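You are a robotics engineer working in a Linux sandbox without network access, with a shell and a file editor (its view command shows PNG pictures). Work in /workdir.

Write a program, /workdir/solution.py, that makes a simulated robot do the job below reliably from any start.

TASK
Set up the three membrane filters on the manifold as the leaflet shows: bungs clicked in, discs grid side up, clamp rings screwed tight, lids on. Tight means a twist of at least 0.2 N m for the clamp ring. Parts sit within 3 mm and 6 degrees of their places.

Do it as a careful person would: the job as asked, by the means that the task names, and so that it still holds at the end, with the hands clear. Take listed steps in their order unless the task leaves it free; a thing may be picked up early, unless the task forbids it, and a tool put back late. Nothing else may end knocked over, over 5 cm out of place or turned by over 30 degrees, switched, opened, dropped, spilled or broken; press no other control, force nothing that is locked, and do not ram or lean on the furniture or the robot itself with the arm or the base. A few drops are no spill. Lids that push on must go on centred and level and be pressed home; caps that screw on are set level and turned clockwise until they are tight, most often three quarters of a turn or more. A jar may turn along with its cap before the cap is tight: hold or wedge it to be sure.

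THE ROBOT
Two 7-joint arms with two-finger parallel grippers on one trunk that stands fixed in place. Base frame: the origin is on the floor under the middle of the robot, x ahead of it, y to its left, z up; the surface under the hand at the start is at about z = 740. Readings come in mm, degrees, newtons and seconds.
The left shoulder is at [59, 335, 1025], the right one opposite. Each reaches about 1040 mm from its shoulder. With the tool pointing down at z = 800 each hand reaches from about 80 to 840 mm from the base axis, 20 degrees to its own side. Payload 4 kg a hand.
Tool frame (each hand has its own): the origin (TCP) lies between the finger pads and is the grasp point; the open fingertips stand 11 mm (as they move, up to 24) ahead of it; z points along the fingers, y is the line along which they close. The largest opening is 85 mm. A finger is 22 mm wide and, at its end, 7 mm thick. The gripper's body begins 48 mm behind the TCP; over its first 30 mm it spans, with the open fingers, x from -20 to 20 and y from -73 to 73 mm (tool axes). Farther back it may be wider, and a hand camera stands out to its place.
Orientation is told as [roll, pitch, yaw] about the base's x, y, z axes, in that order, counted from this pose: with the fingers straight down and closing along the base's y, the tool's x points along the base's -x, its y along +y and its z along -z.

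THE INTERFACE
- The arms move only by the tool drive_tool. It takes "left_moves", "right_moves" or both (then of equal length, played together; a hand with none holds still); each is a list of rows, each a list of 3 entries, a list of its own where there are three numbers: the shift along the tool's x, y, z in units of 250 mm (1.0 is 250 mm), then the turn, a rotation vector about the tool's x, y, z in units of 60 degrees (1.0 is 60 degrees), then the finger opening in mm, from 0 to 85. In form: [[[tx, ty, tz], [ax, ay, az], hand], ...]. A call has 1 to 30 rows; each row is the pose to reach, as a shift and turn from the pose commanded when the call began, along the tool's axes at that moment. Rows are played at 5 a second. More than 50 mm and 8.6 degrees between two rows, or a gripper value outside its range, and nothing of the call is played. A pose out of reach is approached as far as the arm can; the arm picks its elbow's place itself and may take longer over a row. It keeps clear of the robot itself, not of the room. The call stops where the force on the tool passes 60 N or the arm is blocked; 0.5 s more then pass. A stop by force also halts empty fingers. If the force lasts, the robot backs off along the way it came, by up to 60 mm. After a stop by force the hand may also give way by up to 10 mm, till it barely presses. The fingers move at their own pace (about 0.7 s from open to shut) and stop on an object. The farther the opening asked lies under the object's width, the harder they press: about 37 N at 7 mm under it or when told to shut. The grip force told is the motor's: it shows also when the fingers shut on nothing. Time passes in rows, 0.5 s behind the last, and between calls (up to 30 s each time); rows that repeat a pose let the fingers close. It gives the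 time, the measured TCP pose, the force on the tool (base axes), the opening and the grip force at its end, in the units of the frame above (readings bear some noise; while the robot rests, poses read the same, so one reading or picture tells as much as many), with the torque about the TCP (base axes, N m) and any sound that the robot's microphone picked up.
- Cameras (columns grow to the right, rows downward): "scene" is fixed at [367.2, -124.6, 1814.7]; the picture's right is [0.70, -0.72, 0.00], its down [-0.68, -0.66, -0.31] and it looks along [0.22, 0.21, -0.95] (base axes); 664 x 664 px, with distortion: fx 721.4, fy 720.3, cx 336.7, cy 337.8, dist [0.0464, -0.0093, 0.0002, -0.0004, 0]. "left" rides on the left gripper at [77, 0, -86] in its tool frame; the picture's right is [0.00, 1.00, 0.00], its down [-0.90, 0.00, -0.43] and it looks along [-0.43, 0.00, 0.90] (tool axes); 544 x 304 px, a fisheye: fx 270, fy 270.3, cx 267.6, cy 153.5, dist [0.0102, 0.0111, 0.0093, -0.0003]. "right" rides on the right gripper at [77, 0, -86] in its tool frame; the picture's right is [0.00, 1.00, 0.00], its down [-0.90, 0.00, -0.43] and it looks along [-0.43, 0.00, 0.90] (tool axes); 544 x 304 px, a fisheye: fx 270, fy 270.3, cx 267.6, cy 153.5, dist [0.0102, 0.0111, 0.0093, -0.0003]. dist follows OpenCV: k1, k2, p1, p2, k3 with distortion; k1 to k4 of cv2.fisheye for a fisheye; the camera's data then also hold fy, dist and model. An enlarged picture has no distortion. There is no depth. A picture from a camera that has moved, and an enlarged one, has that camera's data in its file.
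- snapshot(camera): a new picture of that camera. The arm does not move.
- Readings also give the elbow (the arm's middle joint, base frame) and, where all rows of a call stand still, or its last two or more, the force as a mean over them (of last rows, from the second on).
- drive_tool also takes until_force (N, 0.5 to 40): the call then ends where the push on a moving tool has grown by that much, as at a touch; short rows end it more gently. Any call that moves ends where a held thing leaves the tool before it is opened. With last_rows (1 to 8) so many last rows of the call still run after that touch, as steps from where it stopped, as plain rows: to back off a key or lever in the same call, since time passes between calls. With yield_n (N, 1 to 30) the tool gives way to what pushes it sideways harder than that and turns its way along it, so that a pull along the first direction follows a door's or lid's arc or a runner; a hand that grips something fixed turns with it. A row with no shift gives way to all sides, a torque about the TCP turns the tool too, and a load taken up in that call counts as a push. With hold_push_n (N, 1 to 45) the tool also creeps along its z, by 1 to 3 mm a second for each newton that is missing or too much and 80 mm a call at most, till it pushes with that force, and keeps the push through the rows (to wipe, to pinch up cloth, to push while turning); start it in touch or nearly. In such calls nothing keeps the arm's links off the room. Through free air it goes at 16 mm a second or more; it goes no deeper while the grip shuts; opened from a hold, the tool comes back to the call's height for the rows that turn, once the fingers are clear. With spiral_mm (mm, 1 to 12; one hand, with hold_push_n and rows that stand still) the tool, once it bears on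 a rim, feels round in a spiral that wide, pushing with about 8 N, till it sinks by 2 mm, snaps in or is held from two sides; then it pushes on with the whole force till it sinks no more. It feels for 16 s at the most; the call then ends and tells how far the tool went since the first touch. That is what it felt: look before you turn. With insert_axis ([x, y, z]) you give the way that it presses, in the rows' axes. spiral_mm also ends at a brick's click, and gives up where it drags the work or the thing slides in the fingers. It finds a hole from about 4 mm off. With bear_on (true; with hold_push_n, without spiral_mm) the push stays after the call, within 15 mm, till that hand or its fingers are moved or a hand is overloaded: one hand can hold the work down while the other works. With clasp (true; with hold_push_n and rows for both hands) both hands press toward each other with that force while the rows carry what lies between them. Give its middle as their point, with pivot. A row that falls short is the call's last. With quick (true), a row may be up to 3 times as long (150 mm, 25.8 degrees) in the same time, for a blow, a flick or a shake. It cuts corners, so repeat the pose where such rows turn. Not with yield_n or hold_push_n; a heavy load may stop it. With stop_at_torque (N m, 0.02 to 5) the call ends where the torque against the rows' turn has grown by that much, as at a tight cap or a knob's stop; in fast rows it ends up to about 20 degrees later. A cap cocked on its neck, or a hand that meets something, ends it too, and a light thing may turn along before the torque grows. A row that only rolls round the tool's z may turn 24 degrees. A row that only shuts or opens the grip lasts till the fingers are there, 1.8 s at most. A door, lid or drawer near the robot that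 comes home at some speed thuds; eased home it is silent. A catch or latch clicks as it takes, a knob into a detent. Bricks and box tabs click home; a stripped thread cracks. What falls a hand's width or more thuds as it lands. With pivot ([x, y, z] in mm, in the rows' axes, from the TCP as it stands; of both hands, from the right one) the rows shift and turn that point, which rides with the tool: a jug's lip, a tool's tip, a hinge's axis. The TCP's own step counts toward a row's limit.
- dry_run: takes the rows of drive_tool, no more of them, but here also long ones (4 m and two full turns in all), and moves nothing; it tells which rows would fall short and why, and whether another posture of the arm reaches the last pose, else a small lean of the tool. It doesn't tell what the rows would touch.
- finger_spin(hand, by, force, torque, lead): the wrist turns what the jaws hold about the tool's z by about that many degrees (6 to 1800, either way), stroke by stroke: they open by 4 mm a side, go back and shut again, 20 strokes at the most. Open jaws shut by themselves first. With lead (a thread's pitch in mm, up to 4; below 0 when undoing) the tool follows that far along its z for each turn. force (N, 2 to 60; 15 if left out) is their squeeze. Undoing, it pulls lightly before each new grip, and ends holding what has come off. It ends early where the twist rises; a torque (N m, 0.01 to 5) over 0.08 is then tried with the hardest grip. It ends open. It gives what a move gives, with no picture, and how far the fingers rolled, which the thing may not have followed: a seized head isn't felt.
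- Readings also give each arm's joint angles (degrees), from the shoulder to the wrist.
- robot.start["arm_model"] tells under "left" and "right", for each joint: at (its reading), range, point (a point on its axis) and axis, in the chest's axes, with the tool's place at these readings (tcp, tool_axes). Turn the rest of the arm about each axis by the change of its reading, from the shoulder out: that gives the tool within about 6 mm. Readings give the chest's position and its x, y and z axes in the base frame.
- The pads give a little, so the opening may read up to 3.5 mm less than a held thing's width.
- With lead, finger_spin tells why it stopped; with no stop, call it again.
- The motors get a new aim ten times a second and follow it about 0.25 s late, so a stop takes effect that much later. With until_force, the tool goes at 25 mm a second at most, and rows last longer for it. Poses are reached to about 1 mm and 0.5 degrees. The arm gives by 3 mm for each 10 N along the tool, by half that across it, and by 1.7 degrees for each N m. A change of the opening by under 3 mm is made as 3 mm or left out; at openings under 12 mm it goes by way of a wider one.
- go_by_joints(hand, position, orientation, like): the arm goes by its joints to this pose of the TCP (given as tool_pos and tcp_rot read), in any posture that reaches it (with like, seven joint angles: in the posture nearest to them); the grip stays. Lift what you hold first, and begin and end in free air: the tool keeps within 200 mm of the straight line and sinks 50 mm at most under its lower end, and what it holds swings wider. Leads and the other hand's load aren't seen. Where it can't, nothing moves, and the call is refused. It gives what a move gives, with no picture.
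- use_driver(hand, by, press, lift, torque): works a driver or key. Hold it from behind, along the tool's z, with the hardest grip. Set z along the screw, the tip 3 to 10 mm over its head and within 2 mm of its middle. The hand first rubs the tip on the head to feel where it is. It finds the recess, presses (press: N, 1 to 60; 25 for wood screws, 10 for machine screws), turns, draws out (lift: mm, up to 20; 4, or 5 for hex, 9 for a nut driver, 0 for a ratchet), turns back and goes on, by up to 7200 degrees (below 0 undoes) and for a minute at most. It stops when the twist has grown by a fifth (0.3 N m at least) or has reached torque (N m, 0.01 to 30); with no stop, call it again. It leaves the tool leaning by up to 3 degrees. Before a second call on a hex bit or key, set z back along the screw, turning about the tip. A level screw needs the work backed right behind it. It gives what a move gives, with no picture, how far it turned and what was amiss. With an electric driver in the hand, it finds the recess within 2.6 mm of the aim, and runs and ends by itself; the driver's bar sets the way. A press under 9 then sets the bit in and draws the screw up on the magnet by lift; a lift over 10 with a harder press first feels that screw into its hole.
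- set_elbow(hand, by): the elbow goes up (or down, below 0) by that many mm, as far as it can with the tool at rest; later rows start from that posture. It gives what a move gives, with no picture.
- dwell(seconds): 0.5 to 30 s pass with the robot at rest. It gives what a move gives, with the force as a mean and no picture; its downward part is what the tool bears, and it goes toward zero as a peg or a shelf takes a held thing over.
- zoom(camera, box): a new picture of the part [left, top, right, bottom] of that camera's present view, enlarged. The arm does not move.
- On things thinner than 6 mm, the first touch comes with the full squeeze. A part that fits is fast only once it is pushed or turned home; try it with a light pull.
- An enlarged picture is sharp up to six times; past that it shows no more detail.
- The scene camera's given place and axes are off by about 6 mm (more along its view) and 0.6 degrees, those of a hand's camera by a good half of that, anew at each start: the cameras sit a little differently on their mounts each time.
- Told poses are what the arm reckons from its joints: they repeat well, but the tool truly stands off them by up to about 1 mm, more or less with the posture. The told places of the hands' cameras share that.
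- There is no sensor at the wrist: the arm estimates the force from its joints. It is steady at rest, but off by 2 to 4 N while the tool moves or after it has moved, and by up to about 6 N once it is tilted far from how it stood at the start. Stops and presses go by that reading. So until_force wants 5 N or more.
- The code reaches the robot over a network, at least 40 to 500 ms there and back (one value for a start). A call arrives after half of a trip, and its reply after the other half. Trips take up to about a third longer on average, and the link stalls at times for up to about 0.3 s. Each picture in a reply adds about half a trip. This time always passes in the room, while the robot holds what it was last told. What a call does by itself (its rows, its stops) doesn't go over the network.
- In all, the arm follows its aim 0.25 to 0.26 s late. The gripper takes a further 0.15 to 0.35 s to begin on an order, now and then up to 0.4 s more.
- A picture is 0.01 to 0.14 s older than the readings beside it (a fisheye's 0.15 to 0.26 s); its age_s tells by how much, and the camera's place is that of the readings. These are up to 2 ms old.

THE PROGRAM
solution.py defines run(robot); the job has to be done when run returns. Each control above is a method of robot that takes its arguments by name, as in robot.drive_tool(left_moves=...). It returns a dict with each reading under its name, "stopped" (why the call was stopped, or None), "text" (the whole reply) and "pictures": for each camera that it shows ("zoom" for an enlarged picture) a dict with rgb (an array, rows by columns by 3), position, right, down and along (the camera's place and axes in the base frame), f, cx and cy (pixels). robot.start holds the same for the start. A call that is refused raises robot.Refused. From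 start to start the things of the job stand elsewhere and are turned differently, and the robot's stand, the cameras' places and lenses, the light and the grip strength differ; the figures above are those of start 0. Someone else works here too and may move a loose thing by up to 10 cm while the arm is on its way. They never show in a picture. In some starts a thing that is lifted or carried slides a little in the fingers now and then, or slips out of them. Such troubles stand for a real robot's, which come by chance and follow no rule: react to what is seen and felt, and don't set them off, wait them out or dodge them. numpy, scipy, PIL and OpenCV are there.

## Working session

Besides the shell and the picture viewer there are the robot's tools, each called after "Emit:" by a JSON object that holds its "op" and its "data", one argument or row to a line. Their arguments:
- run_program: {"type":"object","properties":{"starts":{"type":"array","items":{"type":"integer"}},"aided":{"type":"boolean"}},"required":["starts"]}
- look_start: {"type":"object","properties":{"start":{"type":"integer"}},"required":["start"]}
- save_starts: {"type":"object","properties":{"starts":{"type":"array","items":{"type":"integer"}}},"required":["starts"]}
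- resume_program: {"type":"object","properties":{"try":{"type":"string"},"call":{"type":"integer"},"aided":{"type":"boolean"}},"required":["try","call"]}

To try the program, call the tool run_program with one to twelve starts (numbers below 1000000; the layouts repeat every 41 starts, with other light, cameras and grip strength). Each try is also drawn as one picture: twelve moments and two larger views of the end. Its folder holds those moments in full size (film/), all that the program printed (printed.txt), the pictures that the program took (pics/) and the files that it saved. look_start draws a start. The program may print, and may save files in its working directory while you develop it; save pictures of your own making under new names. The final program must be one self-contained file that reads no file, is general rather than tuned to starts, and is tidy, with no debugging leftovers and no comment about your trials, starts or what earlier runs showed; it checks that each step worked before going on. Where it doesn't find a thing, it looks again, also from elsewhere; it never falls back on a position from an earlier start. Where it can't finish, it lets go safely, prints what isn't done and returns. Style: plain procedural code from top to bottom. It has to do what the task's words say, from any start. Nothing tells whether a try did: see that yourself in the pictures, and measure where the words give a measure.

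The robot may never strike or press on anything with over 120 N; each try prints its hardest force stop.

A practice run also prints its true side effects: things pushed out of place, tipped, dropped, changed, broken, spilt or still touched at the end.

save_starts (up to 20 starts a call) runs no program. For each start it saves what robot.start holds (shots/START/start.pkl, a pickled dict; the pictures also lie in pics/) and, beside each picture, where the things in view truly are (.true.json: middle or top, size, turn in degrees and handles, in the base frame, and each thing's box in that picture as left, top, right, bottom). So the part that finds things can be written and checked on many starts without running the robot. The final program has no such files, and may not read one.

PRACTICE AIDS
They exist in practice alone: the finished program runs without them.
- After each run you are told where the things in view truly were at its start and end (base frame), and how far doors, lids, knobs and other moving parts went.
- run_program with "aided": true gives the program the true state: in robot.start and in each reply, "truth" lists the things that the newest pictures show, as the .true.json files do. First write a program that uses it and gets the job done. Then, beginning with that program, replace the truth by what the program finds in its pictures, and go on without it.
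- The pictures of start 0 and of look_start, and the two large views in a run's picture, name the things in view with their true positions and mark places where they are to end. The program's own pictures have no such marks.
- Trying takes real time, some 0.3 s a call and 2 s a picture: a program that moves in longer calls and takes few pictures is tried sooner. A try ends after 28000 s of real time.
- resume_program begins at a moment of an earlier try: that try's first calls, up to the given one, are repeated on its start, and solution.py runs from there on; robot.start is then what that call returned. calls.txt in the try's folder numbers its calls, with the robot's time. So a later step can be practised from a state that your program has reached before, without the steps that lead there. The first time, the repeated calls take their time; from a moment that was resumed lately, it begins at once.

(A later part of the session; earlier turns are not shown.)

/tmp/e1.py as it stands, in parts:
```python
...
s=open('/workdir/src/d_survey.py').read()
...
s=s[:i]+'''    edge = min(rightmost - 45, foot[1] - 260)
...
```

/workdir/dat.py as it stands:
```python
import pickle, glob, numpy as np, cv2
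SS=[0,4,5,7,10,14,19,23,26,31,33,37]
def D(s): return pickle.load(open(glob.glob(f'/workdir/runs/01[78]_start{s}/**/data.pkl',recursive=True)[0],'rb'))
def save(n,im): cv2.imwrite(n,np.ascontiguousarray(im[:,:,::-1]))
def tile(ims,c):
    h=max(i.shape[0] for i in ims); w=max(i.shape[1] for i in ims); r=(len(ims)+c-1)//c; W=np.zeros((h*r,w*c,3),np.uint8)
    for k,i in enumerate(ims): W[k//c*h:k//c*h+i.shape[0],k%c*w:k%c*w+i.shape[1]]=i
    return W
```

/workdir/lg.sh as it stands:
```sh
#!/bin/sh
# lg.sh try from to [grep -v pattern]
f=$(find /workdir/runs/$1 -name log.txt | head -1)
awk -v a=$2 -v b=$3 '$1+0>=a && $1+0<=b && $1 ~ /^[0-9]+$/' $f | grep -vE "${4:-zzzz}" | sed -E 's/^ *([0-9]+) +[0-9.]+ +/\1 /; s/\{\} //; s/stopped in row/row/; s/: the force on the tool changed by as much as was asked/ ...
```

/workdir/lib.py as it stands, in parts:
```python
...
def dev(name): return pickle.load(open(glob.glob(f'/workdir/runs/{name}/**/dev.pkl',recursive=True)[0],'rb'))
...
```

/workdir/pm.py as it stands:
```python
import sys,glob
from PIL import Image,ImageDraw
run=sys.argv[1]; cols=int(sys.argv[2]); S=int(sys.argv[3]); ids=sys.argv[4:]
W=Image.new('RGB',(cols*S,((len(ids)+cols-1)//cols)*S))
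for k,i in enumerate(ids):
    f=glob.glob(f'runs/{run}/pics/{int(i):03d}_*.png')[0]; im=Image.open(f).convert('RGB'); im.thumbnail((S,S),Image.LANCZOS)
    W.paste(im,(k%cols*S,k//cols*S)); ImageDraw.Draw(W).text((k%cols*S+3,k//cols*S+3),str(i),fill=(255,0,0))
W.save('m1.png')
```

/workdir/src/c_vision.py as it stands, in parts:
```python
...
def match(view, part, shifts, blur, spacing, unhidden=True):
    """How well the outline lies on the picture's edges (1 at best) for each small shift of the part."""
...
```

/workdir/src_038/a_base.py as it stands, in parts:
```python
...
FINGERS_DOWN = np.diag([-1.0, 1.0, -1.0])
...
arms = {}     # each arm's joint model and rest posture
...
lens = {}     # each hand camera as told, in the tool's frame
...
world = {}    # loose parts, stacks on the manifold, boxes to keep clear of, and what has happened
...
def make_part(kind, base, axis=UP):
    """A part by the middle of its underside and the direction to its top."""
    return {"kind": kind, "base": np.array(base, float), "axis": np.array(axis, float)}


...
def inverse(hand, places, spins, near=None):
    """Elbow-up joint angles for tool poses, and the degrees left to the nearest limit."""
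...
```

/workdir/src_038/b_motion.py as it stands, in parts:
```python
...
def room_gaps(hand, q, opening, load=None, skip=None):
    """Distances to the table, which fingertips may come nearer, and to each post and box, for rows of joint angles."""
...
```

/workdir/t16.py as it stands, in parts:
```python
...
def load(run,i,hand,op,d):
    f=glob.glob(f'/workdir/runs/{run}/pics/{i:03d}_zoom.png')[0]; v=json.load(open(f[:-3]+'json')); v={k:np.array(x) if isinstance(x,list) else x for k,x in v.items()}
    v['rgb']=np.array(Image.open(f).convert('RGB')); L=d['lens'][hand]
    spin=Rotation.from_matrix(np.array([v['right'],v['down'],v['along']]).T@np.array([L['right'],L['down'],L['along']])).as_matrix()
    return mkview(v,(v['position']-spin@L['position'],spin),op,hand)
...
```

View /workdir/m1.png

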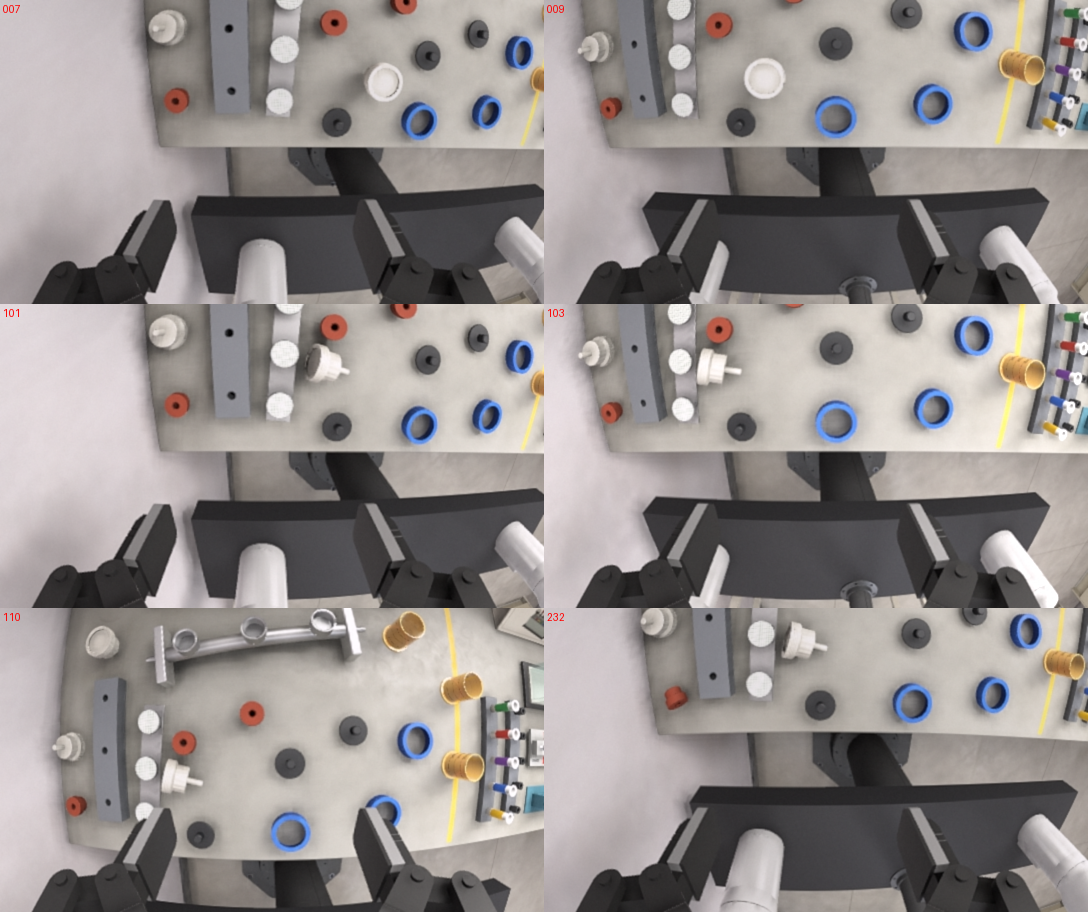

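```bash
cd /workdir; W=200 ./lg.sh 039_start301 18 52 '^[0-9]+ (< travel|> )' | head -70; cat devlog.py; sed -n 1,60p lib.py
```

```text
18 . g l [599.8,110.1,1038.9] [-0.1,32.1,179.9] F [0.1,0.3,-2.3] op 85.1 0.1 
18 < travel left [30.2 20.1 0.0 91.9 23.4 42.1 -44.1] = True
20 . g l [600.1,-100.0,1039.3] [-0.1,32.0,179.9] F [0.1,0.4,-2.3] op 85.1 0.0 
20 < travel left [48.7 38.4 0.0 61.1 27.1 61.0 -58.0] = True
21 < find_manifold list9 = True
21 < find_parts list9 () = None 
21 < find_room list9 = None [500.0 700.5 1000.0] [1138.0 0.0 1000.0] [896.7 109.0 825.5] [799.0 -663.0 740.0] [887.9 -693.0 830.2]
21 < survey_room = True
21 > calibrate right
22 . g l [532.7,176.4,1153.8] [-6.9,15.3,-176.5] F [-1.0,-0.8,-0.7] op 85.1 0.0 
23 . g l [334.6,309.9,1235.2] [0.0,0.2,-179.9] F [0.2,-0.8,0.2] op 85.1 0.1 
23 < travel left [4.0 -3.0 0.0 74.6 -0.0 108.4 -4.0] = True
24 . g r [421.8,-320.4,1067.9] [7.6,11.0,178.0] F [1.8,1.0,-1.5] op 85.1 0.0 
25 . g r [429.8,-131.2,1030.2] [0.0,25.0,-180.0] F [1.3,0.4,0.0] op 85.1 0.0 
25 < travel right [39.4 3.6 0.0 111.7 21.5 47.0 -51.7] = True
26 . d r [430.0,-131.7,1030.3] [0.0,25.0,180.0] F [1.4,0.4,0.0] op 85.1 0.0 
27 < locate ring@[499.0 -131.0 740.0]^[0.0 0.0] 16 1 = ring@[495.7 -135.2 733.3]^[-0.4 -0.1] sh0.97 #0
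28 . g r [450.1,-113.8,836.8] [0.1,28.2,160.0] F [1.2,0.3,-0.4] op 85.1 0.1 
29 . d r [450.7,-113.9,802.6] [0.0,28.2,160.0] F [2.1,-0.5,0.5] op 85.1 0.1 
29 < travel right [46.1 35.9 0.0 121.5 69.1 27.4 -130.1] = True
30 . d r [450.6,-113.9,802.5] [0.0,28.2,160.0] F [2.1,-0.6,0.6] op 85.1 0.0 
31 < locate ring@[499.0 -131.0 740.0]^[0.0 0.0] 16 1 = ring@[494.6 -134.3 733.8]^[-0.7 0.3] sh0.86 #1
32 . d r [450.4,-114.3,837.2] [0.0,28.2,160.0] F [2.2,1.2,-2.0] op 85.1 0.0 
33 . g r [528.1,-88.6,858.3] [0.2,5.1,115.1] F [1.1,0.1,-1.9] op 85.1 0.1 
34 . d r [528.7,-88.5,823.6] [0.2,5.2,115.1] F [2.5,0.0,1.5] op 85.1 0.2 
34 < travel right [30.0 43.0 0.0 86.8 6.4 50.8 -99.1] = True
35 . d r [528.4,-88.7,823.4] [0.2,5.1,115.1] F [2.1,-0.4,1.3] op 85.1 0.1 
36 < locate ring@[499.0 -131.0 740.0]^[0.0 0.0] 16 1 = ring@[491.9 -130.2 734.4]^[-0.0 0.1] sh0.79 #2
37 . g r [398.1,-177.1,999.6] [-0.1,9.7,115.2] F [0.4,0.8,-1.6] op 85.1 0.0 
37 < travel right [32.4 12.2 0.0 102.7 10.8 66.8 -101.8] = True
38 . d r [398.4,-177.3,999.2] [0.0,9.8,115.2] F [0.5,0.7,-1.1] op 85.1 0.0 
39 < locate ring@[499.0 -131.0 740.0]^[0.0 0.0] 16 1 = ring@[492.4 -131.2 734.4]^[-0.0 -0.1] sh0.72 #3
40 . g r [476.2,-131.1,816.0] [0.0,-0.2,179.8] F [0.5,0.8,-1.1] op 85.1 0.1 
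40 < travel right [25.3 37.0 0.0 101.6 -0.0 41.4 -25.3] = True
41 . d r [476.2,-131.1,816.4] [0.0,-0.2,179.8] F [0.4,0.9,-1.2] op 85.1 0.0 
42 < locate ring@[499.0 -131.0 740.0]^[0.0 0.0] 16 1 = ring@[493.0 -134.7 734.5]^[-0.1 0.0] sh0.80 #4
43 . g r [513.1,-180.8,857.8] [0.0,5.2,-135.0] F [0.6,0.6,-0.2] op 85.1 0.0 
44 . d r [512.9,-180.6,823.4] [-0.1,5.0,-135.1] F [0.5,0.5,-0.1] op 85.1 0.1 
44 < travel right [16.4 35.6 0.0 103.0 -4.0 37.1 31.6] = True
45 . d r [512.5,-180.8,823.3] [-0.1,5.0,-135.1] F [0.4,0.6,-0.3] op 85.1 0.1 
46 < locate ring@[499.0 -131.0 740.0]^[0.0 0.0] 16 1 = ring@[496.8 -135.4 734.6]^[-0.1 0.0] sh0.77 #5
47 . g r [398.6,-85.0,998.9] [0.2,10.1,-115.3] F [-0.1,1.3,-1.0] op 85.1 0.0 
47 < travel right [31.5 12.0 0.0 103.0 -6.6 56.9 36.7] = True
48 . d r [399.3,-85.2,999.5] [0.1,10.0,-114.8] F [-0.1,1.5,-0.9] op 85.1 0.1 
49 < locate ring@[499.0 -131.0 740.0]^[0.0 0.0] 16 1 = ring@[498.7 -134.6 735.5]^[-0.2 0.2] sh0.76 #6
49 < solve_mount right ring@[499.0 -131.0 740.0]^[0.0 0.0] (({},[2.8 -35.6 386.5]),({},[3.5 -13.2 161.4]),({},[50.4 -11.9 167.3]),({},[-104.7 -31.5 346.5]),({},[2.8 -9.5 158.2]),({},[-43.5 -11.6 167.1
49 < calibrate = True
49 > calibrate left
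50 . g r [418.9,-276.3,1060.7] [-0.6,5.2,-146.8] F [0.9,0.9,-0.1] op 85.1 0.0 
51 . g r [340.0,-429.6,1119.3] [0.0,-0.1,179.9] F [3.2,0.2,-1.9] op 85.1 0.0 
51 < travel right [-20.0 -2.3 0.0 95.2 -0.0 87.1 19.9] = True
52 . g l [355.9,200.5,1125.7] [-8.2,11.7,-175.3] F [0.2,0.1,-1.9] op 85.1 0.1 


# ---- dev wrapper
import pickle, time, traceback
_L=open('log.txt','w'); _V=[]; _depth=[0]; _calls=[0]; _LIMIT=[3200]
def _f(x):
    if isinstance(x,dict) and 'kind' in x: return f"{x['kind']}@{_f(x['base'])}^{_f(np.round(np.degrees(np.arcsin(np.clip(x['axis'][:2],-1,1))),1))}{'v' if x['axis'][2]<0 else ''}"+(f" sh{x['share']:.2f}" if 'share' in x else '')+(f" sc{x['score']:.2f}" if 'score' in x else '')
    if isinstance(x,dict) and 'has' in x: return 'stack'+_f(x['place'])
    if isinstance(x,dict): return '{}'
    if isinstance(x,np.ndarray): return '['+' '.join(f'{a:.1f}' for a in x.ravel())+']' if x.size<8 else 'M'
    if isinstance(x,(list,tuple)): return '('+','.join(_f(a) for a in x)+')' if len(x)<9 else f'list{len(x)}'
    if isinstance(x,(float,np.floating)): return f'{x:.2f}'
    if isinstance(x,(str,int,bool,np.bool_,np.integer)) or x is None: return str(x)
    return ''
def _log(*a): _L.write(f"{_calls[0]:4d} {now.get('t',0):6.1f} "+' '*_depth[0]+' '.join(str(x) for x in a)+'\n'); _L.flush()
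def _wrap(name,pre=True,post=None):
    g=globals()[name]
    def w(*a,**k):
        if pre: _log('>',name,*[_f(x) for x in a])
        _depth[0]+=1
        try: r=g(*a,**k)
        finally: _depth[0]-=1
        _log('<',name,*([] if pre else [_f(x) for x in a]),'=',_f(r),*(post(a,r) if post else []))
        return r
    globals()[name]=w
def _keep(a,r):
    v=a[0]
    if 'jpg' not in v: v['jpg']=cv2.imencode('.jpg',v['rgb'],[1,93])[1]; v['id']=_calls[0]
    _V.append(({k:x for k,x in v.items() if isinstance(k,str) and k not in('rgb','smooth')},a[1:],r,mount[v['hand']].copy())); return ['#%d'%(len(_V)-1)]
def _parts(a,r): return ['\n      '+' | '.join(_f(p) for p in world['parts'])]
for _n in 'add_part fetch is_there pick_up reach_for deliver sits_right click_in screw_ring turn_ring hand_over put_back survey survey_room calibrate review hover feel_in wriggle_in'.split():
    if _n in globals(): _wrap(_n)
for _n in 'plan_grasp plan_screwing plan_handover feel_along step_aside measure_load close_on squeeze twist travel shows_grid find_manifold measure_stack'.split():
    if _n in globals(): _wrap(_n,False)
_wrap('locate',False,_keep); _wrap('find_parts',False,_parts); _wrap('solve_mount',False,lambda a,r:[np.round(mount[a[0]],2)])
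_wrap('find_room',False,lambda a,r:[_f(b[0]) for b in world['room']+world['clutter']])
class _Robot:
    def __init__(s,r): s.r=r; s.start=r.start; s.Refused=r.Refused
    def __getattr__(s,n):
        def call(**k):
            try: r=getattr(s.r,n)(**k)
            except s.Refused as e: _log('REFUSED',n,str(e)[:200]); raise
            _calls[0]+=1
            if r.get('t',0)>_LIMIT[0]: raise TimeoutError('dev limit')
            if n in('drive_tool','go_by_joints','dwell'):
                h=k.get('hand') or ('left' if 'left_moves' in k else 'right')
                ex=[l[:110] for l in r['text'].split('\n') if l.startswith('heard') or 'short' in l]
                _log('.',n[0],h[0],r[h+'_tool_pos'],r[h+'_tcp_rot'],'F',r[h+'_wrist_force'],'op',r[h+'_opening'],r[h+'_finger_force'],'q3',r[h+'_joint angles'][2],*ex,('TOUCH' if TOUCHED in r['stopped'] else 'STOP '+r['stopped'][:150]) if r['stopped'] else '')
            elif r.get('truth') and n=='zoom': _log('T',[(t['name'].split()[-1],t['centre'],t['tilt']) for t in r['truth']][:6])
            return r
        return call
_run=run
def _save(): pickle.dump(dict(V=_V,S=_S,world={k:x for k,x in world.items() if k!='first_views'},mount=mount,arms=arms,lens=lens),open('dev.pkl','wb'))
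_S=[]
_fp=find_parts
def find_parts(views,earlier):
    _S.append(([{k:x for k,x in v.items() if isinstance(k,str) and k!='smooth'} for v in views],mount['left'].copy(),[dict(s,has=list(s['has'])) for s in world['stacks']])); _fp(views,earlier)
def run(robot):
    try: _run(_Robot(robot))
    except Exception: _log(traceback.format_exc()); print(traceback.format_exc()[-400:])
    _save(); print('t',now['t'],'calls',_calls[0])
import glob
for f in sorted(glob.glob('/workdir/src/[a-z]_*.py')): exec(compile(open(f).read(),f,'exec'))
from dat import *
np.set_printoptions(suppress=True,linewidth=170,precision=2)
mount.update(left=np.zeros(6),right=np.zeros(6))
def mkview(pic,tool,op=85,hand='left'):
    v=dict(pic); v.update(hand=hand,tool=tool,blocks=finger_blocks(op)); return v
def draw(v,part,col=(0,255,0),im=None):
    im=v['rgb'].copy() if im is None else im
    if part:
        for q in trace(v,part,1.5)[1]: cv2.circle(im,tuple(int(round(a*8)) for a in q),7,col,-1,cv2.LINE_AA,3)
    return im
SURV=[(400,320,0),(400,110,0),(400,-100,0),(450,-100,22),(450,110,22),(450,320,22),(600,320,30),(600,110,30),(600,-100,30)]
def sviews(d,hand='left',z=0): return [mkview(p[z],(np.array([x,y,1040.]),attitude(180,l)),hand=hand) for p,(x,y,l) in zip(d['survey'],SURV)]
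def dev(name): return pickle.load(open(glob.glob(f'/workdir/runs/{name}/**/dev.pkl',recursive=True)[0],'rb'))
def getv(d,i):
    v,a,r,m=d['V'][i]; v=dict(v); v['rgb']=cv2.imdecode(v['jpg'],1); mount[v['hand']]=m; return v,a,r
def show(name,ids,cols=4,size=400,out='m1.png',guess=False):
    d=dev(name); ims=[]
    for i in ids:
        v,a,r=getv(d,i); im=draw(v,r)
        if guess or not r: im=draw(v,a[0],(255,0,255),im)
        im=cv2.resize(im,(size,size),interpolation=cv2.INTER_AREA); cv2.putText(im,f"#{i} {a[0]['kind']} {r['share'] if r else 0:.2f}",(3,14),0,0.5,(255,255,0),1); ims.append(im)
    save(out,tile(ims,cols))
```

```bash
cd /workdir; grep -A1 '< find_parts' runs/039_start301/log.txt | head -6 | cut -c1-1500; grep -E '^ *(5[0-9]|6[0-9]|7[0-9]) ' runs/039_start301/calls.txt | head -5;  python3 pm.py 039_start301 4 330 071 076 082 085 089 094 097 063
```

```text
  21   42.5  < find_parts list9 () = None 
      funnel@[457.0 -218.0 740.0]^[0.0 0.0] sc1.09 | funnel@[589.0 -218.0 740.0]^[0.0 0.0] sc1.07 | bung@[493.0 232.0 740.0]^[0.0 0.0] sc1.05 | funnel@[673.0 -107.0 740.0]^[0.0 0.0] sc1.05 | bung@[535.0 133.0 740.0]^[0.0 0.0] sc1.04 | ring@[355.0 76.0 740.0]^[0.0 0.0] sc1.02 | ring@[382.0 -74.0 740.0]^[0.0 0.0] sc1.00 | ring@[499.0 -131.0 740.0]^[0.0 0.0] sc1.00 | bung@[388.0 451.0 740.0]^[0.0 0.0] sc0.93 | disc@[454.0 298.0 755.0]^[0.0 0.0] sc1.13 | holder@[490.0 457.0 798.0]^[0.0 0.0]v sc1.13 | disc@[382.0 304.0 755.0]^[0.0 0.0] sc1.11 | lid@[349.0 217.0 740.0]^[0.0 0.0] sc1.07 | lid@[463.0 76.0 740.0]^[0.0 0.0] sc1.03 | disc@[526.0 292.0 755.0]^[0.0 0.0] sc1.03 | holder@[655.0 373.0 742.0]^[0.0 0.0] sc1.03 | lid@[511.0 -20.0 740.0]^[0.0 0.0] sc1.01 | holder@[421.0 169.0 742.0]^[0.0 0.0] sc0.93
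--
  96  183.4  < find_parts list9 () = None 
      funnel@[457.0 -218.0 740.0]^[0.0 0.0] sc1.11 | funnel@[589.0 -215.0 740.0]^[0.0 0.0] sc1.07 | funnel@[673.0 -107.0 740.0]^[0.0 0.0] sc1.06 | bung@[493.0 232.0 740.0]^[0.0 0.0] sc1.06 | bung@[535.0 130.0 740.0]^[0.0 0.0] sc1.02 | ring@[355.0 73.0 740.0]^[0.0 0.0] sc1.02 | ring@[379.0 -74.0 740.0]^[0.0 0.0] sc1.01 | ring@[499.0 -131.0 740.0]^[0.0 0.0] sc1.00 | bung@[385.0 448.0 740.0]^[0.0 0.0] sc0.97 | holder@[490.0 457.0 798.0]^[0.0 0.0]v sc1.18 | disc@[382.0 304.0 755.0]^[0.0 0.0] sc1.08 | lid@[346.0 214.0 740.0]^[0.0 0.0] sc1.07 | holder@[655.0 373.0 742.0]^[0.0 0.0] sc1.04 | lid@[460.0 79.0 740.0]^[0.0 0.0] sc1.03 | disc@[526.0 292.0 755.0]^[0.0 0.0] sc1.02 | lid@[511.0 -20.0 740.0]^[0.0 0.0] sc1.00 | disc@[454.0 298.0 755.0]^[0.0 0.0] sc0.98 | holder@[434.1 207.2 754.2]^[9.7 73.7] sc0.62
--
50 103.0 s go_by_joints
51 105.8 s go_by_joints
52 108.6 s go_by_joints
53 111.5 s go_by_joints
54 112.4 s drive_tool
```

View /workdir/m1.png

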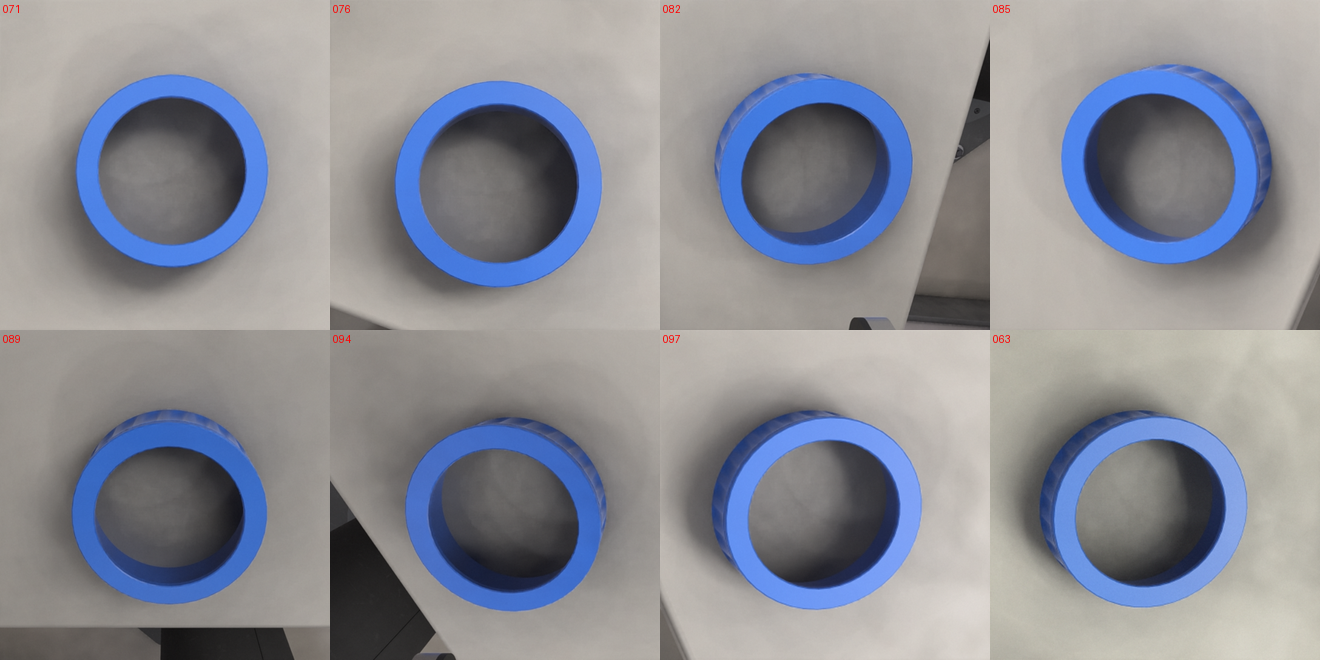

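```bash
cd /workdir; cat > t18.py <<'E'
from lib import *
import re
d=dev('039_start301'); arms.update(d['arms']); world.update(d['world']); lens.update(d['lens'])
world.update(parts=[make_part('holder',[419,167,740])],stacks=[],manifold=[],room=[],clutter=[],bumps=[])
last={}
for l in open('runs/039_start301/log.txt'):
    m=re.match(r'\s*(\d+)\s+([\d.]+)\s+\. (\w) (\w) \[(.*?)\] \[(.*?)\]',l)
    if not m or int(m[1])>82: continue
    h='left' if m[4]=='l' else 'right'
    p=np.array(eval(m[5])); s=Rotation.from_euler('xyz',eval(m[6]),degrees=True).as_matrix()@FINGERS_DOWN
    q=inverse(h,p[None],s[None])[0][0]
    if h in last:
        path=np.linspace(last[h],q,25); g=room_gaps(h,path,85)[:,3]
        if g.min()<70: print(m[1],m[2],m[3],h,p,np.round(q),'min gap',round(g.min(),1),'at',g.argmin(),'end',round(g[-1],1))
    last[h]=q
E
python3 t18.py; python3 - <<'E'
from PIL import Image
import glob
fs=sorted(glob.glob('/workdir/runs/039_start301/film/*.png'))
Image.open(fs[2]).convert('RGB').crop((120,0,520,400)).resize((800,800),Image.LANCZOS).save('/workdir/m1.png')
E
```

```text
61 120.0 g left [397.5 104.7 857.2] [ 30.  26.   0. 113.  -7.  38.  60.] min gap 47.1 at 20 end 56.6
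62 130.4 d left [398.1 105.  821.8] [ 30.  30.   0. 115.  -8.  32.  61.] min gap 31.8 at 24 end 31.8
63 131.3 d left [397.8 105.2 822. ] [ 30.  30.   0. 115.  -8.  32.  61.] min gap 31.7 at 24 end 31.7
65 132.2 g left [254.6  30.  997.6] [ 55.   3.   0. 114.  -2.  53.  11.] min gap 31.7 at 0 end 235.3
68 137.1 g left [332.1  75.9 814. ] [ 43.  30.   0. 119.   0.  32. -43.] min gap 63.4 at 24 end 63.4
69 141.2 d left [332.4  75.8 814.5] [ 43.  30.   0. 119.   0.  32. -43.] min gap 63.3 at 24 end 63.3
71 142.1 g left [385.2  33.7 856.5] [  46.   32.    0.  102.    7.   48. -115.] min gap 63.3 at 0 end 112.3
```

View /workdir/m1.png

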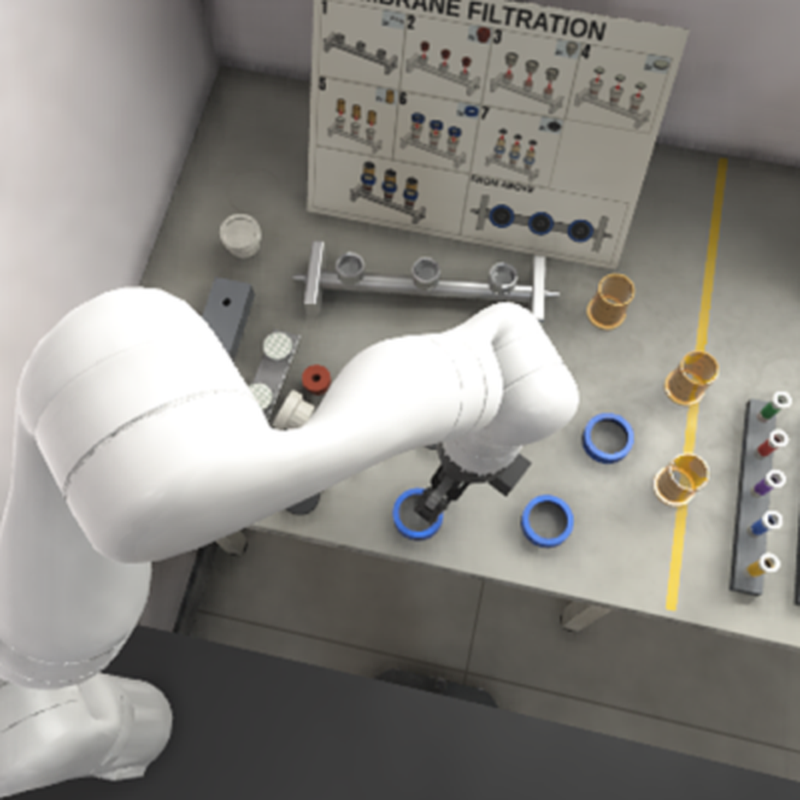

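```bash
cd /workdir; W=165 ./lg.sh 039_start301 534 800 '^[0-9]+ (< travel|> |\. g|\. d|< locate|< step|< shows|< hover|< review|< find_man|< survey|< fetch|< measure_stack)' | head -70; grep -n 'STOP' runs/039_start301/log.txt | cut -c1-260
```

```text
534 < locate disc@[634.4 221.3 850.0]^[0.0 0.0] 4 2 () = disc@[633.8 221.1 850.0]^[0.1 -0.4] sh0.41 #110
534 < shows_grid disc@[633.8 221.1 850.0]^[0.1 -0.4] sh0.41 = False
534 < locate disc@[634.4 221.3 850.0]^[0.0 0.0] 14 30 ([1.0 0.0 0.0],[0.7 0.7 0.0],[0.0 1.0 0.0],[-0.7 0.7 0.0]) = disc@[631.8 219.7 844.0]^[12.2 14.6] sh0.44 #111
534 < shows_grid disc@[631.8 219.7 844.0]^[12.2 14.6] sh0.44 = False
534 < sits_right = False
535 . d l [654.2,221.6,937.1] [0.0,-0.1,179.9] F [-0.6,0.8,-0.1] op 70.4 0.1 
536 < locate holder@[634.4 221.3 796.0]^[0.0 0.0] 8 0.50 = holder@[630.7 221.1 796.1]^[0.2 -0.0] sh0.76 #112
536 < measure_stack left holder stack[630.8 221.1 0.0] = True
536 < review = None
536 > fetch disc stack[630.8 221.1 0.0]
536 > is_there disc@[547.0 325.0 740.0]^[0.0 0.0]
536 < is_there = True
536 > pick_up disc@[547.0 325.0 740.0]^[0.0 0.0] stack[630.8 221.1 0.0]
536 > reach_for disc@[547.0 325.0 740.0]^[0.0 0.0] stack[630.8 221.1 0.0]
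536 < plan_grasp disc@[547.0 325.0 740.0]^[0.0 0.0] stack[630.8 221.1 0.0] (left,right) = (left,0,0,[0.5 36.0 0.0 94.2 -0.0 49.8 -0.5])
537 . g r [340.0,-429.9,1120.0] [0.1,-0.1,-179.9] F [0.2,0.8,0.3] op 70.8 0.0 
537 < travel right [-20.0 -2.3 0.0 95.2 -0.0 87.1 19.9] = True
538 . d l [654.2,221.6,937.1] [0.0,-0.1,179.9] F [-0.6,0.8,0.1] op 52.4 0.1 
539 . g l [547.1,325.3,888.1] [0.0,-0.1,179.9] F [0.1,-0.1,-1.4] op 52.4 0.1 
540 . d l [547.4,324.7,852.9] [0.0,-0.2,179.8] F [0.2,-0.1,-0.3] op 52.4 0.0 
540 < travel left [0.5 36.0 0.0 94.2 -0.0 49.8 -0.5] = True
541 . d l [547.0,325.0,853.2] [0.0,-0.1,179.9] F [0.9,-0.2,-0.3] op 52.4 0.2 
542 < locate disc@[547.0 325.0 740.0]^[0.0 0.0] 14 1 = disc@[546.1 325.4 742.3]^[0.1 -0.1] sh0.41 #113
542 < locate disc@[547.0 325.0 740.0]^[0.0 0.0] 14 30 ([1.0 0.0 -0.0],[0.7 0.7 -0.0],[0.0 1.0 -0.0],[-0.7 0.7 0.0]) = disc@[545.8 325.1 742.6]^[1.5 7.1] sh0.58 #114
542 < shows_grid disc@[545.8 325.1 742.6]^[1.5 7.1] sh0.58 = False
542 < plan_grasp disc@[545.9 325.8 748.5]^[-1.5 -7.1]v stack[630.8 221.1 0.0] (left,right) = (left,1,0,[-4.3 37.0 0.0 92.5 -8.8 52.9 -65.4])
543 . g r [340.0,-429.9,1120.0] [0.1,-0.1,-179.9] F [-0.1,1.0,0.5] op 70.8 0.0 
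543 < travel right [-20.0 -2.3 0.0 95.2 -0.0 87.1 19.9] = True
544 . g l [546.1,327.8,854.0] [0.6,-7.1,-105.2] F [0.5,-0.4,-1.6] op 52.4 0.1 
544 < travel left [-4.3 37.0 0.0 92.5 -8.8 52.9 -65.4] = True
545 . d l [546.2,327.8,854.2] [0.6,-7.1,-105.2] F [0.4,-0.3,-1.5] op 52.4 0.1 
546 < locate disc@[545.9 325.8 748.5]^[-1.5 -7.1]v 14 1 = None #115
546 < locate disc@[545.9 325.8 748.5]^[-1.5 -7.1]v 14 30 ([-1.0 0.0 0.0],[-0.7 0.7 -0.1],[-0.0 1.0 -0.1],[0.7 0.7 -0.1]) = disc@[545.5 323.1 741.0]^[-11.8 -29.4]v sh
546 < shows_grid disc@[545.5 323.1 741.0]^[-11.8 -29.4]v sh0.33 = False
546 < plan_grasp disc@[547.2 329.4 754.1]^[-11.8 -29.4]v sh0.33 stack[630.8 221.1 0.0] (left,right) = (left,1,-14,[-10.6 42.4 0.0 83.9 -16.7 64.8 131.8])
547 . g r [340.0,-429.9,1120.0] [0.1,-0.1,-179.9] F [0.1,0.8,0.4] op 70.8 0.1 
547 < travel right [-20.0 -2.3 0.0 95.2 -0.0 87.1 19.9] = True
548 . g l [551.7,339.4,855.2] [0.2,17.9,67.6] F [1.9,0.9,-1.1] op 52.4 0.0 
548 < travel left [-10.6 42.4 0.0 83.9 -16.7 64.8 131.8] = True
549 . d l [551.6,339.4,855.2] [0.2,17.9,67.6] F [1.8,0.7,-1.3] op 52.4 0.2 
550 < locate disc@[547.2 329.4 754.1]^[-11.8 -29.4]v sh0.33 14 1 = None #117
550 < locate disc@[547.2 329.4 754.1]^[-11.8 -29.4]v sh0.33 14 30 ([0.3 0.8 -0.5],[0.9 0.3 -0.4],[0.9 -0.4 -0.0],[0.4 -0.8 0.4]) = disc@[545.9 325.1 744.0]^[2.8 3.0]
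550 < shows_grid disc@[545.9 325.1 744.0]^[2.8 3.0]v sh0.62 = False
550 < plan_grasp disc@[545.7 324.8 746.3]^[2.8 3.0]v sh0.62 stack[630.8 221.1 0.0] (left,right) = (left,1,0,[2.6 34.3 0.0 97.7 4.3 45.5 -50.6])
551 . g r [340.0,-429.9,1120.0] [0.1,-0.1,-179.9] F [0.7,0.7,0.3] op 70.8 0.1 
551 < travel right [-20.0 -2.3 0.0 95.2 -0.0 87.1 19.9] = True
552 . g l [544.4,323.7,853.5] [-0.2,3.9,-135.2] F [-0.2,-0.9,-0.5] op 52.4 0.1 
552 < travel left [2.6 34.3 0.0 97.7 4.3 45.5 -50.6] = True
553 . d l [544.4,323.7,853.5] [-0.2,3.9,-135.2] F [-0.1,-0.8,-0.5] op 52.4 0.1 
554 < locate disc@[545.7 324.8 746.3]^[2.8 3.0]v sh0.62 14 1 = disc@[544.2 322.9 743.9]^[2.8 2.9]v sh0.43 #119
554 < locate disc@[545.7 324.8 746.3]^[2.8 3.0]v sh0.62 14 30 ([-1.0 0.0 -0.0],[-0.7 0.7 0.0],[-0.0 1.0 0.1],[0.7 0.7 0.1]) = disc@[544.5 324.3 744.8]^[3.2 -8.0]v sh
554 < shows_grid disc@[544.5 324.3 744.8]^[3.2 -8.0]v sh0.52 = False
554 < plan_grasp disc@[545.3 325.0 747.8]^[3.2 -8.0]v sh0.52 stack[630.8 221.1 0.0] (left,right) = (left,1,0,[-5.0 34.3 0.0 98.2 -11.6 45.6 80.9])
555 . g r [340.0,-429.9,1120.0] [0.1,-0.1,-179.9] F [0.4,0.2,-0.2] op 70.8 0.1 
555 < travel right [-20.0 -2.3 0.0 95.2 -0.0 87.1 19.9] = True
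556 . g l [544.7,327.4,854.4] [0.1,8.7,112.2] F [0.3,-0.1,-1.3] op 52.4 0.1 
556 < travel left [-5.0 34.3 0.0 98.2 -11.6 45.6 80.9] = True
557 . d l [544.6,327.4,854.2] [0.1,8.6,112.3] F [0.1,-0.3,-1.3] op 52.4 0.1 
558 < locate disc@[545.3 325.0 747.8]^[3.2 -8.0]v sh0.52 14 1 = disc@[545.9 326.2 747.9]^[2.9 -7.9]v sh0.57 #121
558 < locate disc@[545.3 325.0 747.8]^[3.2 -8.0]v sh0.52 14 30 ([-0.4 0.9 -0.1],[0.4 0.9 -0.1],[0.9 0.4 -0.0],[0.9 -0.4 0.1]) = disc@[546.0 326.3 747.1]^[1.1 -7.0]v 
558 < shows_grid disc@[546.0 326.3 747.1]^[1.1 -7.0]v sh0.63 = False
559 . d l [552.0,330.8,788.6] [0.2,6.8,111.9] F [3.0,4.3,13.1] op 53.2 5.8 
560 . d l [553.8,331.6,786.5] [-1.4,6.9,111.8] F [10.6,5.0,22.9] op 54.3 10.9 
561 . d l [551.8,321.0,787.1] [0.1,7.5,110.9] F [16.3,-4.5,30.4] op 54.3 13.3 
562 . d l [530.7,321.9,767.9] [3.5,6.6,111.4] F [0.1,0.8,2.8] op 52.8 0.2 STOP row 1 (left hand): the force on the tool passed its limit at 60 N (the readings are fr
563 < locate disc@[546.0 326.2 747.3]^[1.1 -7.0]v sh0.63 6 1 = disc@[544.7 322.2 752.2]^[0.9 -7.1]v sh0.38 #123
563 < locate disc@[546.0 326.2 747.3]^[1.1 -7.0]v sh0.63 6 30 ([-1.0 0.0 -0.0],[-0.7 0.7 -0.1],[0.0 1.0 -0.1],[0.7 0.7 -0.1]) = disc@[544.0 322.9 749.5]^[-5.5 -8.8]v
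563 < shows_grid disc@[544.0 322.9 749.5]^[-5.5 -8.8]v sh0.70 = False
564 . d l [545.8,325.2,784.1] [8.3,6.3,111.1] F [-0.4,-0.4,-1.6] op 52.4 0.2 
565 . d l [545.8,325.4,785.7] [8.3,6.3,111.1] F [-0.5,-0.2,-1.9] op 52.4 0.0 
1022: 562 1112.3     . d l [530.7, 321.9, 767.9] [3.5, 6.6, 111.4] F [0.1, 0.8, 2.8] op 52.8 0.2 q3 -2.1 STOP stopped in row 1 (left hand): the force on the tool passed its limit at 60 N (the readings are from after the stop); the commanded pose is now the mea
2759:1443 2830.2     . d l [566.0, 293.4, 789.7] [9.7, 29.0, 105.0] F [0.9, 0.3, -1.3] op 52.4 0.0 q3 -3.6 STOP stopped in row 1 (left hand): the arm was blocked (forearm on something outside); the commanded pose is now the measured one
2764:1446 2833.8    . d l [561.6, 291.0, 779.0] [11.1, 29.3, 105.0] F [0.1, -0.4, -1.6] op 52.4 0.1 q3 -4.1 STOP stopped in row 3 (left hand): the arm was blocked; the commanded pose is now the measured one
2769:1448 2837.1      . d l [560.9, 290.8, 810.8] [11.3, 29.2, 105.2] F [1.6, 0.6, -0.5] op 52.4 0.1 q3 -3.9 STOP stopped in row 2 (left hand): the arm was blocked; the commanded pose is now the measured one
```

```bash
cd /workdir; ls shots | head -50 | tr '\n' ' '; python3 - <<'E'
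import json,glob,collections
names=collections.Counter()
for f in glob.glob('/workdir/shots/*/**/*.true.json',recursive=True):
    d=json.load(open(f))
    L=d if isinstance(d,list) else d.get('things',d)
    for t in L: names[t['name']]+=1
print(names)
print(f, L[0])
E
cat truth.py | head -30; sed -n 1,40p dat.py
```

```text
0 1 10 1005 11 12 13 14 15 16 17 18 19 2 20 21 22 23 24 25 26 27 28 29 3 30 31 32 33 34 35 36 37 38 39 4 41 5 51 6 7 8 9 92 Counter({'filter holder': 396, 'membrane disc': 396, 'filter funnel': 396, 'funnel lid': 396, 'rubber bung': 264, 'filter manifold': 132, 'clamp ring': 132})
/workdir/shots/34/pics/000_left.true.json {'name': 'filter manifold', 'centre': [541.0, 100.0, 774.0], 'size': [340.0, 92.0, 68.0], 'yaw': -95.0, 'tilt': 0, 'foot_top_z': [740.0, 808.0], 'box': [85, 79, 298, 162]}
import json, pickle, numpy as np
def things(s):
    out=[]
    for c in ('scene','left','right'):
        for t in json.load(open(f'/workdir/shots/{s}/pics/000_{c}.true.json'))['things']:
            if not any(o['name']==t['name'] and o['centre']==t['centre'] for o in out): out.append(t)
    return out
def start(s): return pickle.load(open(f'/workdir/shots/{s}/start.pkl','rb'))
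import pickle, glob, numpy as np, cv2
SS=[0,4,5,7,10,14,19,23,26,31,33,37]
def D(s): return pickle.load(open(glob.glob(f'/workdir/runs/01[78]_start{s}/**/data.pkl',recursive=True)[0],'rb'))
def save(n,im): cv2.imwrite(n,np.ascontiguousarray(im[:,:,::-1]))
def tile(ims,c):
    h=max(i.shape[0] for i in ims); w=max(i.shape[1] for i in ims); r=(len(ims)+c-1)//c; W=np.zeros((h*r,w*c,3),np.uint8)
    for k,i in enumerate(ims): W[k//c*h:k//c*h+i.shape[0],k%c*w:k%c*w+i.shape[1]]=i
    return W
```

```bash
cd /workdir; W=165 ./lg.sh 039_start310 444 600 '^[0-9]+ (< travel|> |\. g|\. d|< step|< shows|< hover|< review|< find_man|< survey|< fetch|< measure_stack)' | head -50; grep -A1 '< find_parts' runs/039_start310/log.txt | grep -o 'disc@[^|]*' | tr '\n' ';' | cut -c1-2500
```

```text
444 < locate disc@[758.4 215.0 850.0]^[0.0 0.0] 4 2 () = disc@[758.8 214.5 850.0]^[-0.7 0.5] sh0.68 #93
444 < shows_grid disc@[758.8 214.5 850.0]^[-0.7 0.5] sh0.68 = True
444 < sits_right = True
444 < add_part = None
444 > add_part disc stack[760.0 121.0 0.0]
444 > fetch disc stack[760.0 121.0 0.0]
444 > is_there disc@[514.0 307.0 755.0]^[0.0 0.0]
444 < is_there = True
444 > pick_up disc@[514.0 307.0 755.0]^[0.0 0.0] stack[760.0 121.0 0.0]
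444 > reach_for disc@[514.0 307.0 755.0]^[0.0 0.0] stack[760.0 121.0 0.0]
444 < plan_grasp disc@[514.0 307.0 755.0]^[0.0 0.0] stack[760.0 121.0 0.0] (left,right) = (left,0,12,[-5.2 31.6 0.0 104.3 -17.4 43.4 92.9])
445 . g r [340.2,-430.0,1119.5] [0.1,-0.1,180.0] F [-0.6,0.3,0.0] op 0.0 43.2 
445 < travel right [-19.9 -2.3 0.0 95.1 -0.0 87.1 19.9] = True
446 . d l [758.7,214.6,904.5] [0.1,12.9,165.2] F [1.2,-0.5,-1.4] op 52.4 0.0 
447 . d l [758.2,214.7,938.8] [0.1,12.8,165.2] F [0.0,1.4,-2.4] op 52.4 0.1 
448 . g l [513.8,307.0,855.1] [-0.1,12.1,105.1] F [0.9,1.1,-3.0] op 52.4 0.2 
448 < travel left [-5.2 31.6 0.0 104.3 -17.4 43.4 92.9] = True
449 . d l [513.9,307.0,854.9] [-0.1,12.1,105.1] F [0.9,1.1,-3.1] op 52.4 0.1 
450 < locate disc@[514.0 307.0 755.0]^[0.0 0.0] 14 1 = disc@[513.2 306.2 755.6]^[-0.0 -0.2] sh0.56 #94
450 < locate disc@[513.2 306.2 755.0]^[0.0 0.0] 3 0.50 = disc@[513.2 306.3 755.2]^[0.0 -0.1] sh0.57 #95
450 < shows_grid disc@[513.2 306.3 755.2]^[0.0 -0.1] sh0.57 = True
451 . d l [513.1,306.6,791.6] [0.0,12.1,105.1] F [1.3,0.5,-1.8] op 52.4 0.0 
452 . d l [513.3,306.4,791.9] [-0.1,12.1,105.1] F [1.1,0.5,-1.7] op 52.4 0.0 
453 < locate disc@[513.2 306.3 755.2]^[0.0 -0.1] sh0.57 6 1 = disc@[513.4 306.4 755.1]^[0.0 -0.6] sh0.54 #96
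453 < locate disc@[513.4 306.4 755.0]^[0.0 0.0] 3 0.50 = disc@[513.4 306.4 755.0]^[0.0 -0.1] sh0.50 #97
453 < shows_grid disc@[513.4 306.4 755.0]^[0.0 -0.1] sh0.50 = True
454 . d l [513.3,306.4,792.0] [-0.1,12.1,105.1] F [1.2,0.5,-1.7] op 52.4 0.1 
454 < reach_for = (left,0,12)
455 . d l [513.7,306.5,784.3] [-0.1,12.1,105.1] F [1.3,0.5,0.4] op 52.4 0.1 
456 . d l [513.6,305.8,779.9] [-0.1,12.1,105.1] F [-0.9,3.7,-0.3] op 52.4 0.0 
456 < feel_along left [513.4 306.4 780.2] [-0.0 -0.0 -1.0] (4,0) 8 = -0.27
457 . d l [513.4,306.1,780.1] [-0.1,12.1,105.1] F [-0.4,3.6,-0.4] op 38.0 16.2 
457 < close_on left disc@[513.4 306.4 755.0]^[0.0 -0.1] sh0.50 0 = True
458 . d l [513.0,306.6,855.5] [0.2,11.8,105.2] F [1.7,-1.2,-1.6] op 38.0 16.5 
458 < pick_up = (left,0)
458 heard FORCED DROP disc
459 . d l [513.3,306.4,855.6] [0.1,11.8,105.2] F [1.7,-1.1,-0.9] op 47.7 0.0 
460 . d l [513.3,306.4,855.6] [0.1,11.8,105.2] F [1.8,-1.3,-0.8] op 35.5 0.1 
460 > put_back left
461 . d l [513.3,306.4,855.6] [0.1,11.8,105.2] F [1.7,-1.3,-0.9] op 45.6 0.2 
461 < put_back = None
461 < fetch = None
461 > survey 
462 . g r [340.2,-430.0,1119.5] [0.1,-0.1,180.0] F [-0.3,-0.2,1.1] op 0.0 43.2 
462 < travel right [-19.9 -2.3 0.0 95.1 -0.0 87.1 19.9] = True
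463 . d l [513.3,306.4,855.6] [0.1,11.8,105.2] F [1.6,-1.2,-0.8] op 85.1 0.1 
464 . g l [400.6,320.1,1039.9] [0.1,-0.3,179.9] F [2.9,-0.2,-2.1] op 85.1 0.1 
464 < travel left [1.5 5.5 0.0 101.9 0.0 72.6 -1.5] = True
466 . g l [399.6,109.3,1039.8] [0.0,0.1,179.9] F [0.7,-0.8,-2.8] op 85.1 0.1 
466 < travel left [32.7 14.1 0.0 91.3 0.0 74.6 -32.7] = True
disc@[652.0 286.0 755.0]^[0.0 0.0] sc1.09 ;disc@[511.0 313.0 755.0]^[0.0 0.0] sc1.09 ;disc@[580.0 301.0 755.0]^[0.0 0.0] sc1.09 ;disc@[514.0 307.0 755.0]^[0.0 0.0] sc1.13 ;disc@[655.0 283.0 755.0]^[0.0 0.0] sc1.12 ;disc@[586.0 295.0 755.0]^[0.0 0.0] sc1.10 ;disc@[586.0 295.0 755.0]^[0.0 0.0] sc1.11 ;disc@[514.0 310.0 755.0]^[0.0 0.0] sc1.10 ;disc@[655.0 283.0 755.0]^[0.0 0.0] sc1.08 ;disc@[514.0 307.0 755.0]^[0.0 0.0] sc1.16 ;disc@[586.0 295.0 755.0]^[0.0 0.0] sc1.14 ;disc@[229.9 90.1 747.1]^[-17.4 17.4] sc0.46;disc@[485.3 310.0 747.1]^[-25.0 0.0] sc1.08 ;disc@[793.0 206.3 747.1]^[-0.0 -25.0] sc0.52;disc@[793.0 206.3 747.1]^[-0.0 -25.0] sc0.50;disc@[229.0 89.7 747.1]^[0.0 25.0] sc0.46;disc@[229.0 89.7 747.1]^[0.0 25.0] sc0.27;disc@[646.9 304.9 747.1]^[-17.4 -17.4] sc0.42;disc@[544.0 -351.3 747.1]^[0.0 25.0] sc0.43;disc@[229.0 89.7 747.1]^[0.0 25.0] sc0.06;disc@[910.9 -47.9 747.1]^[-17.4 17.4] sc0.42;
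```

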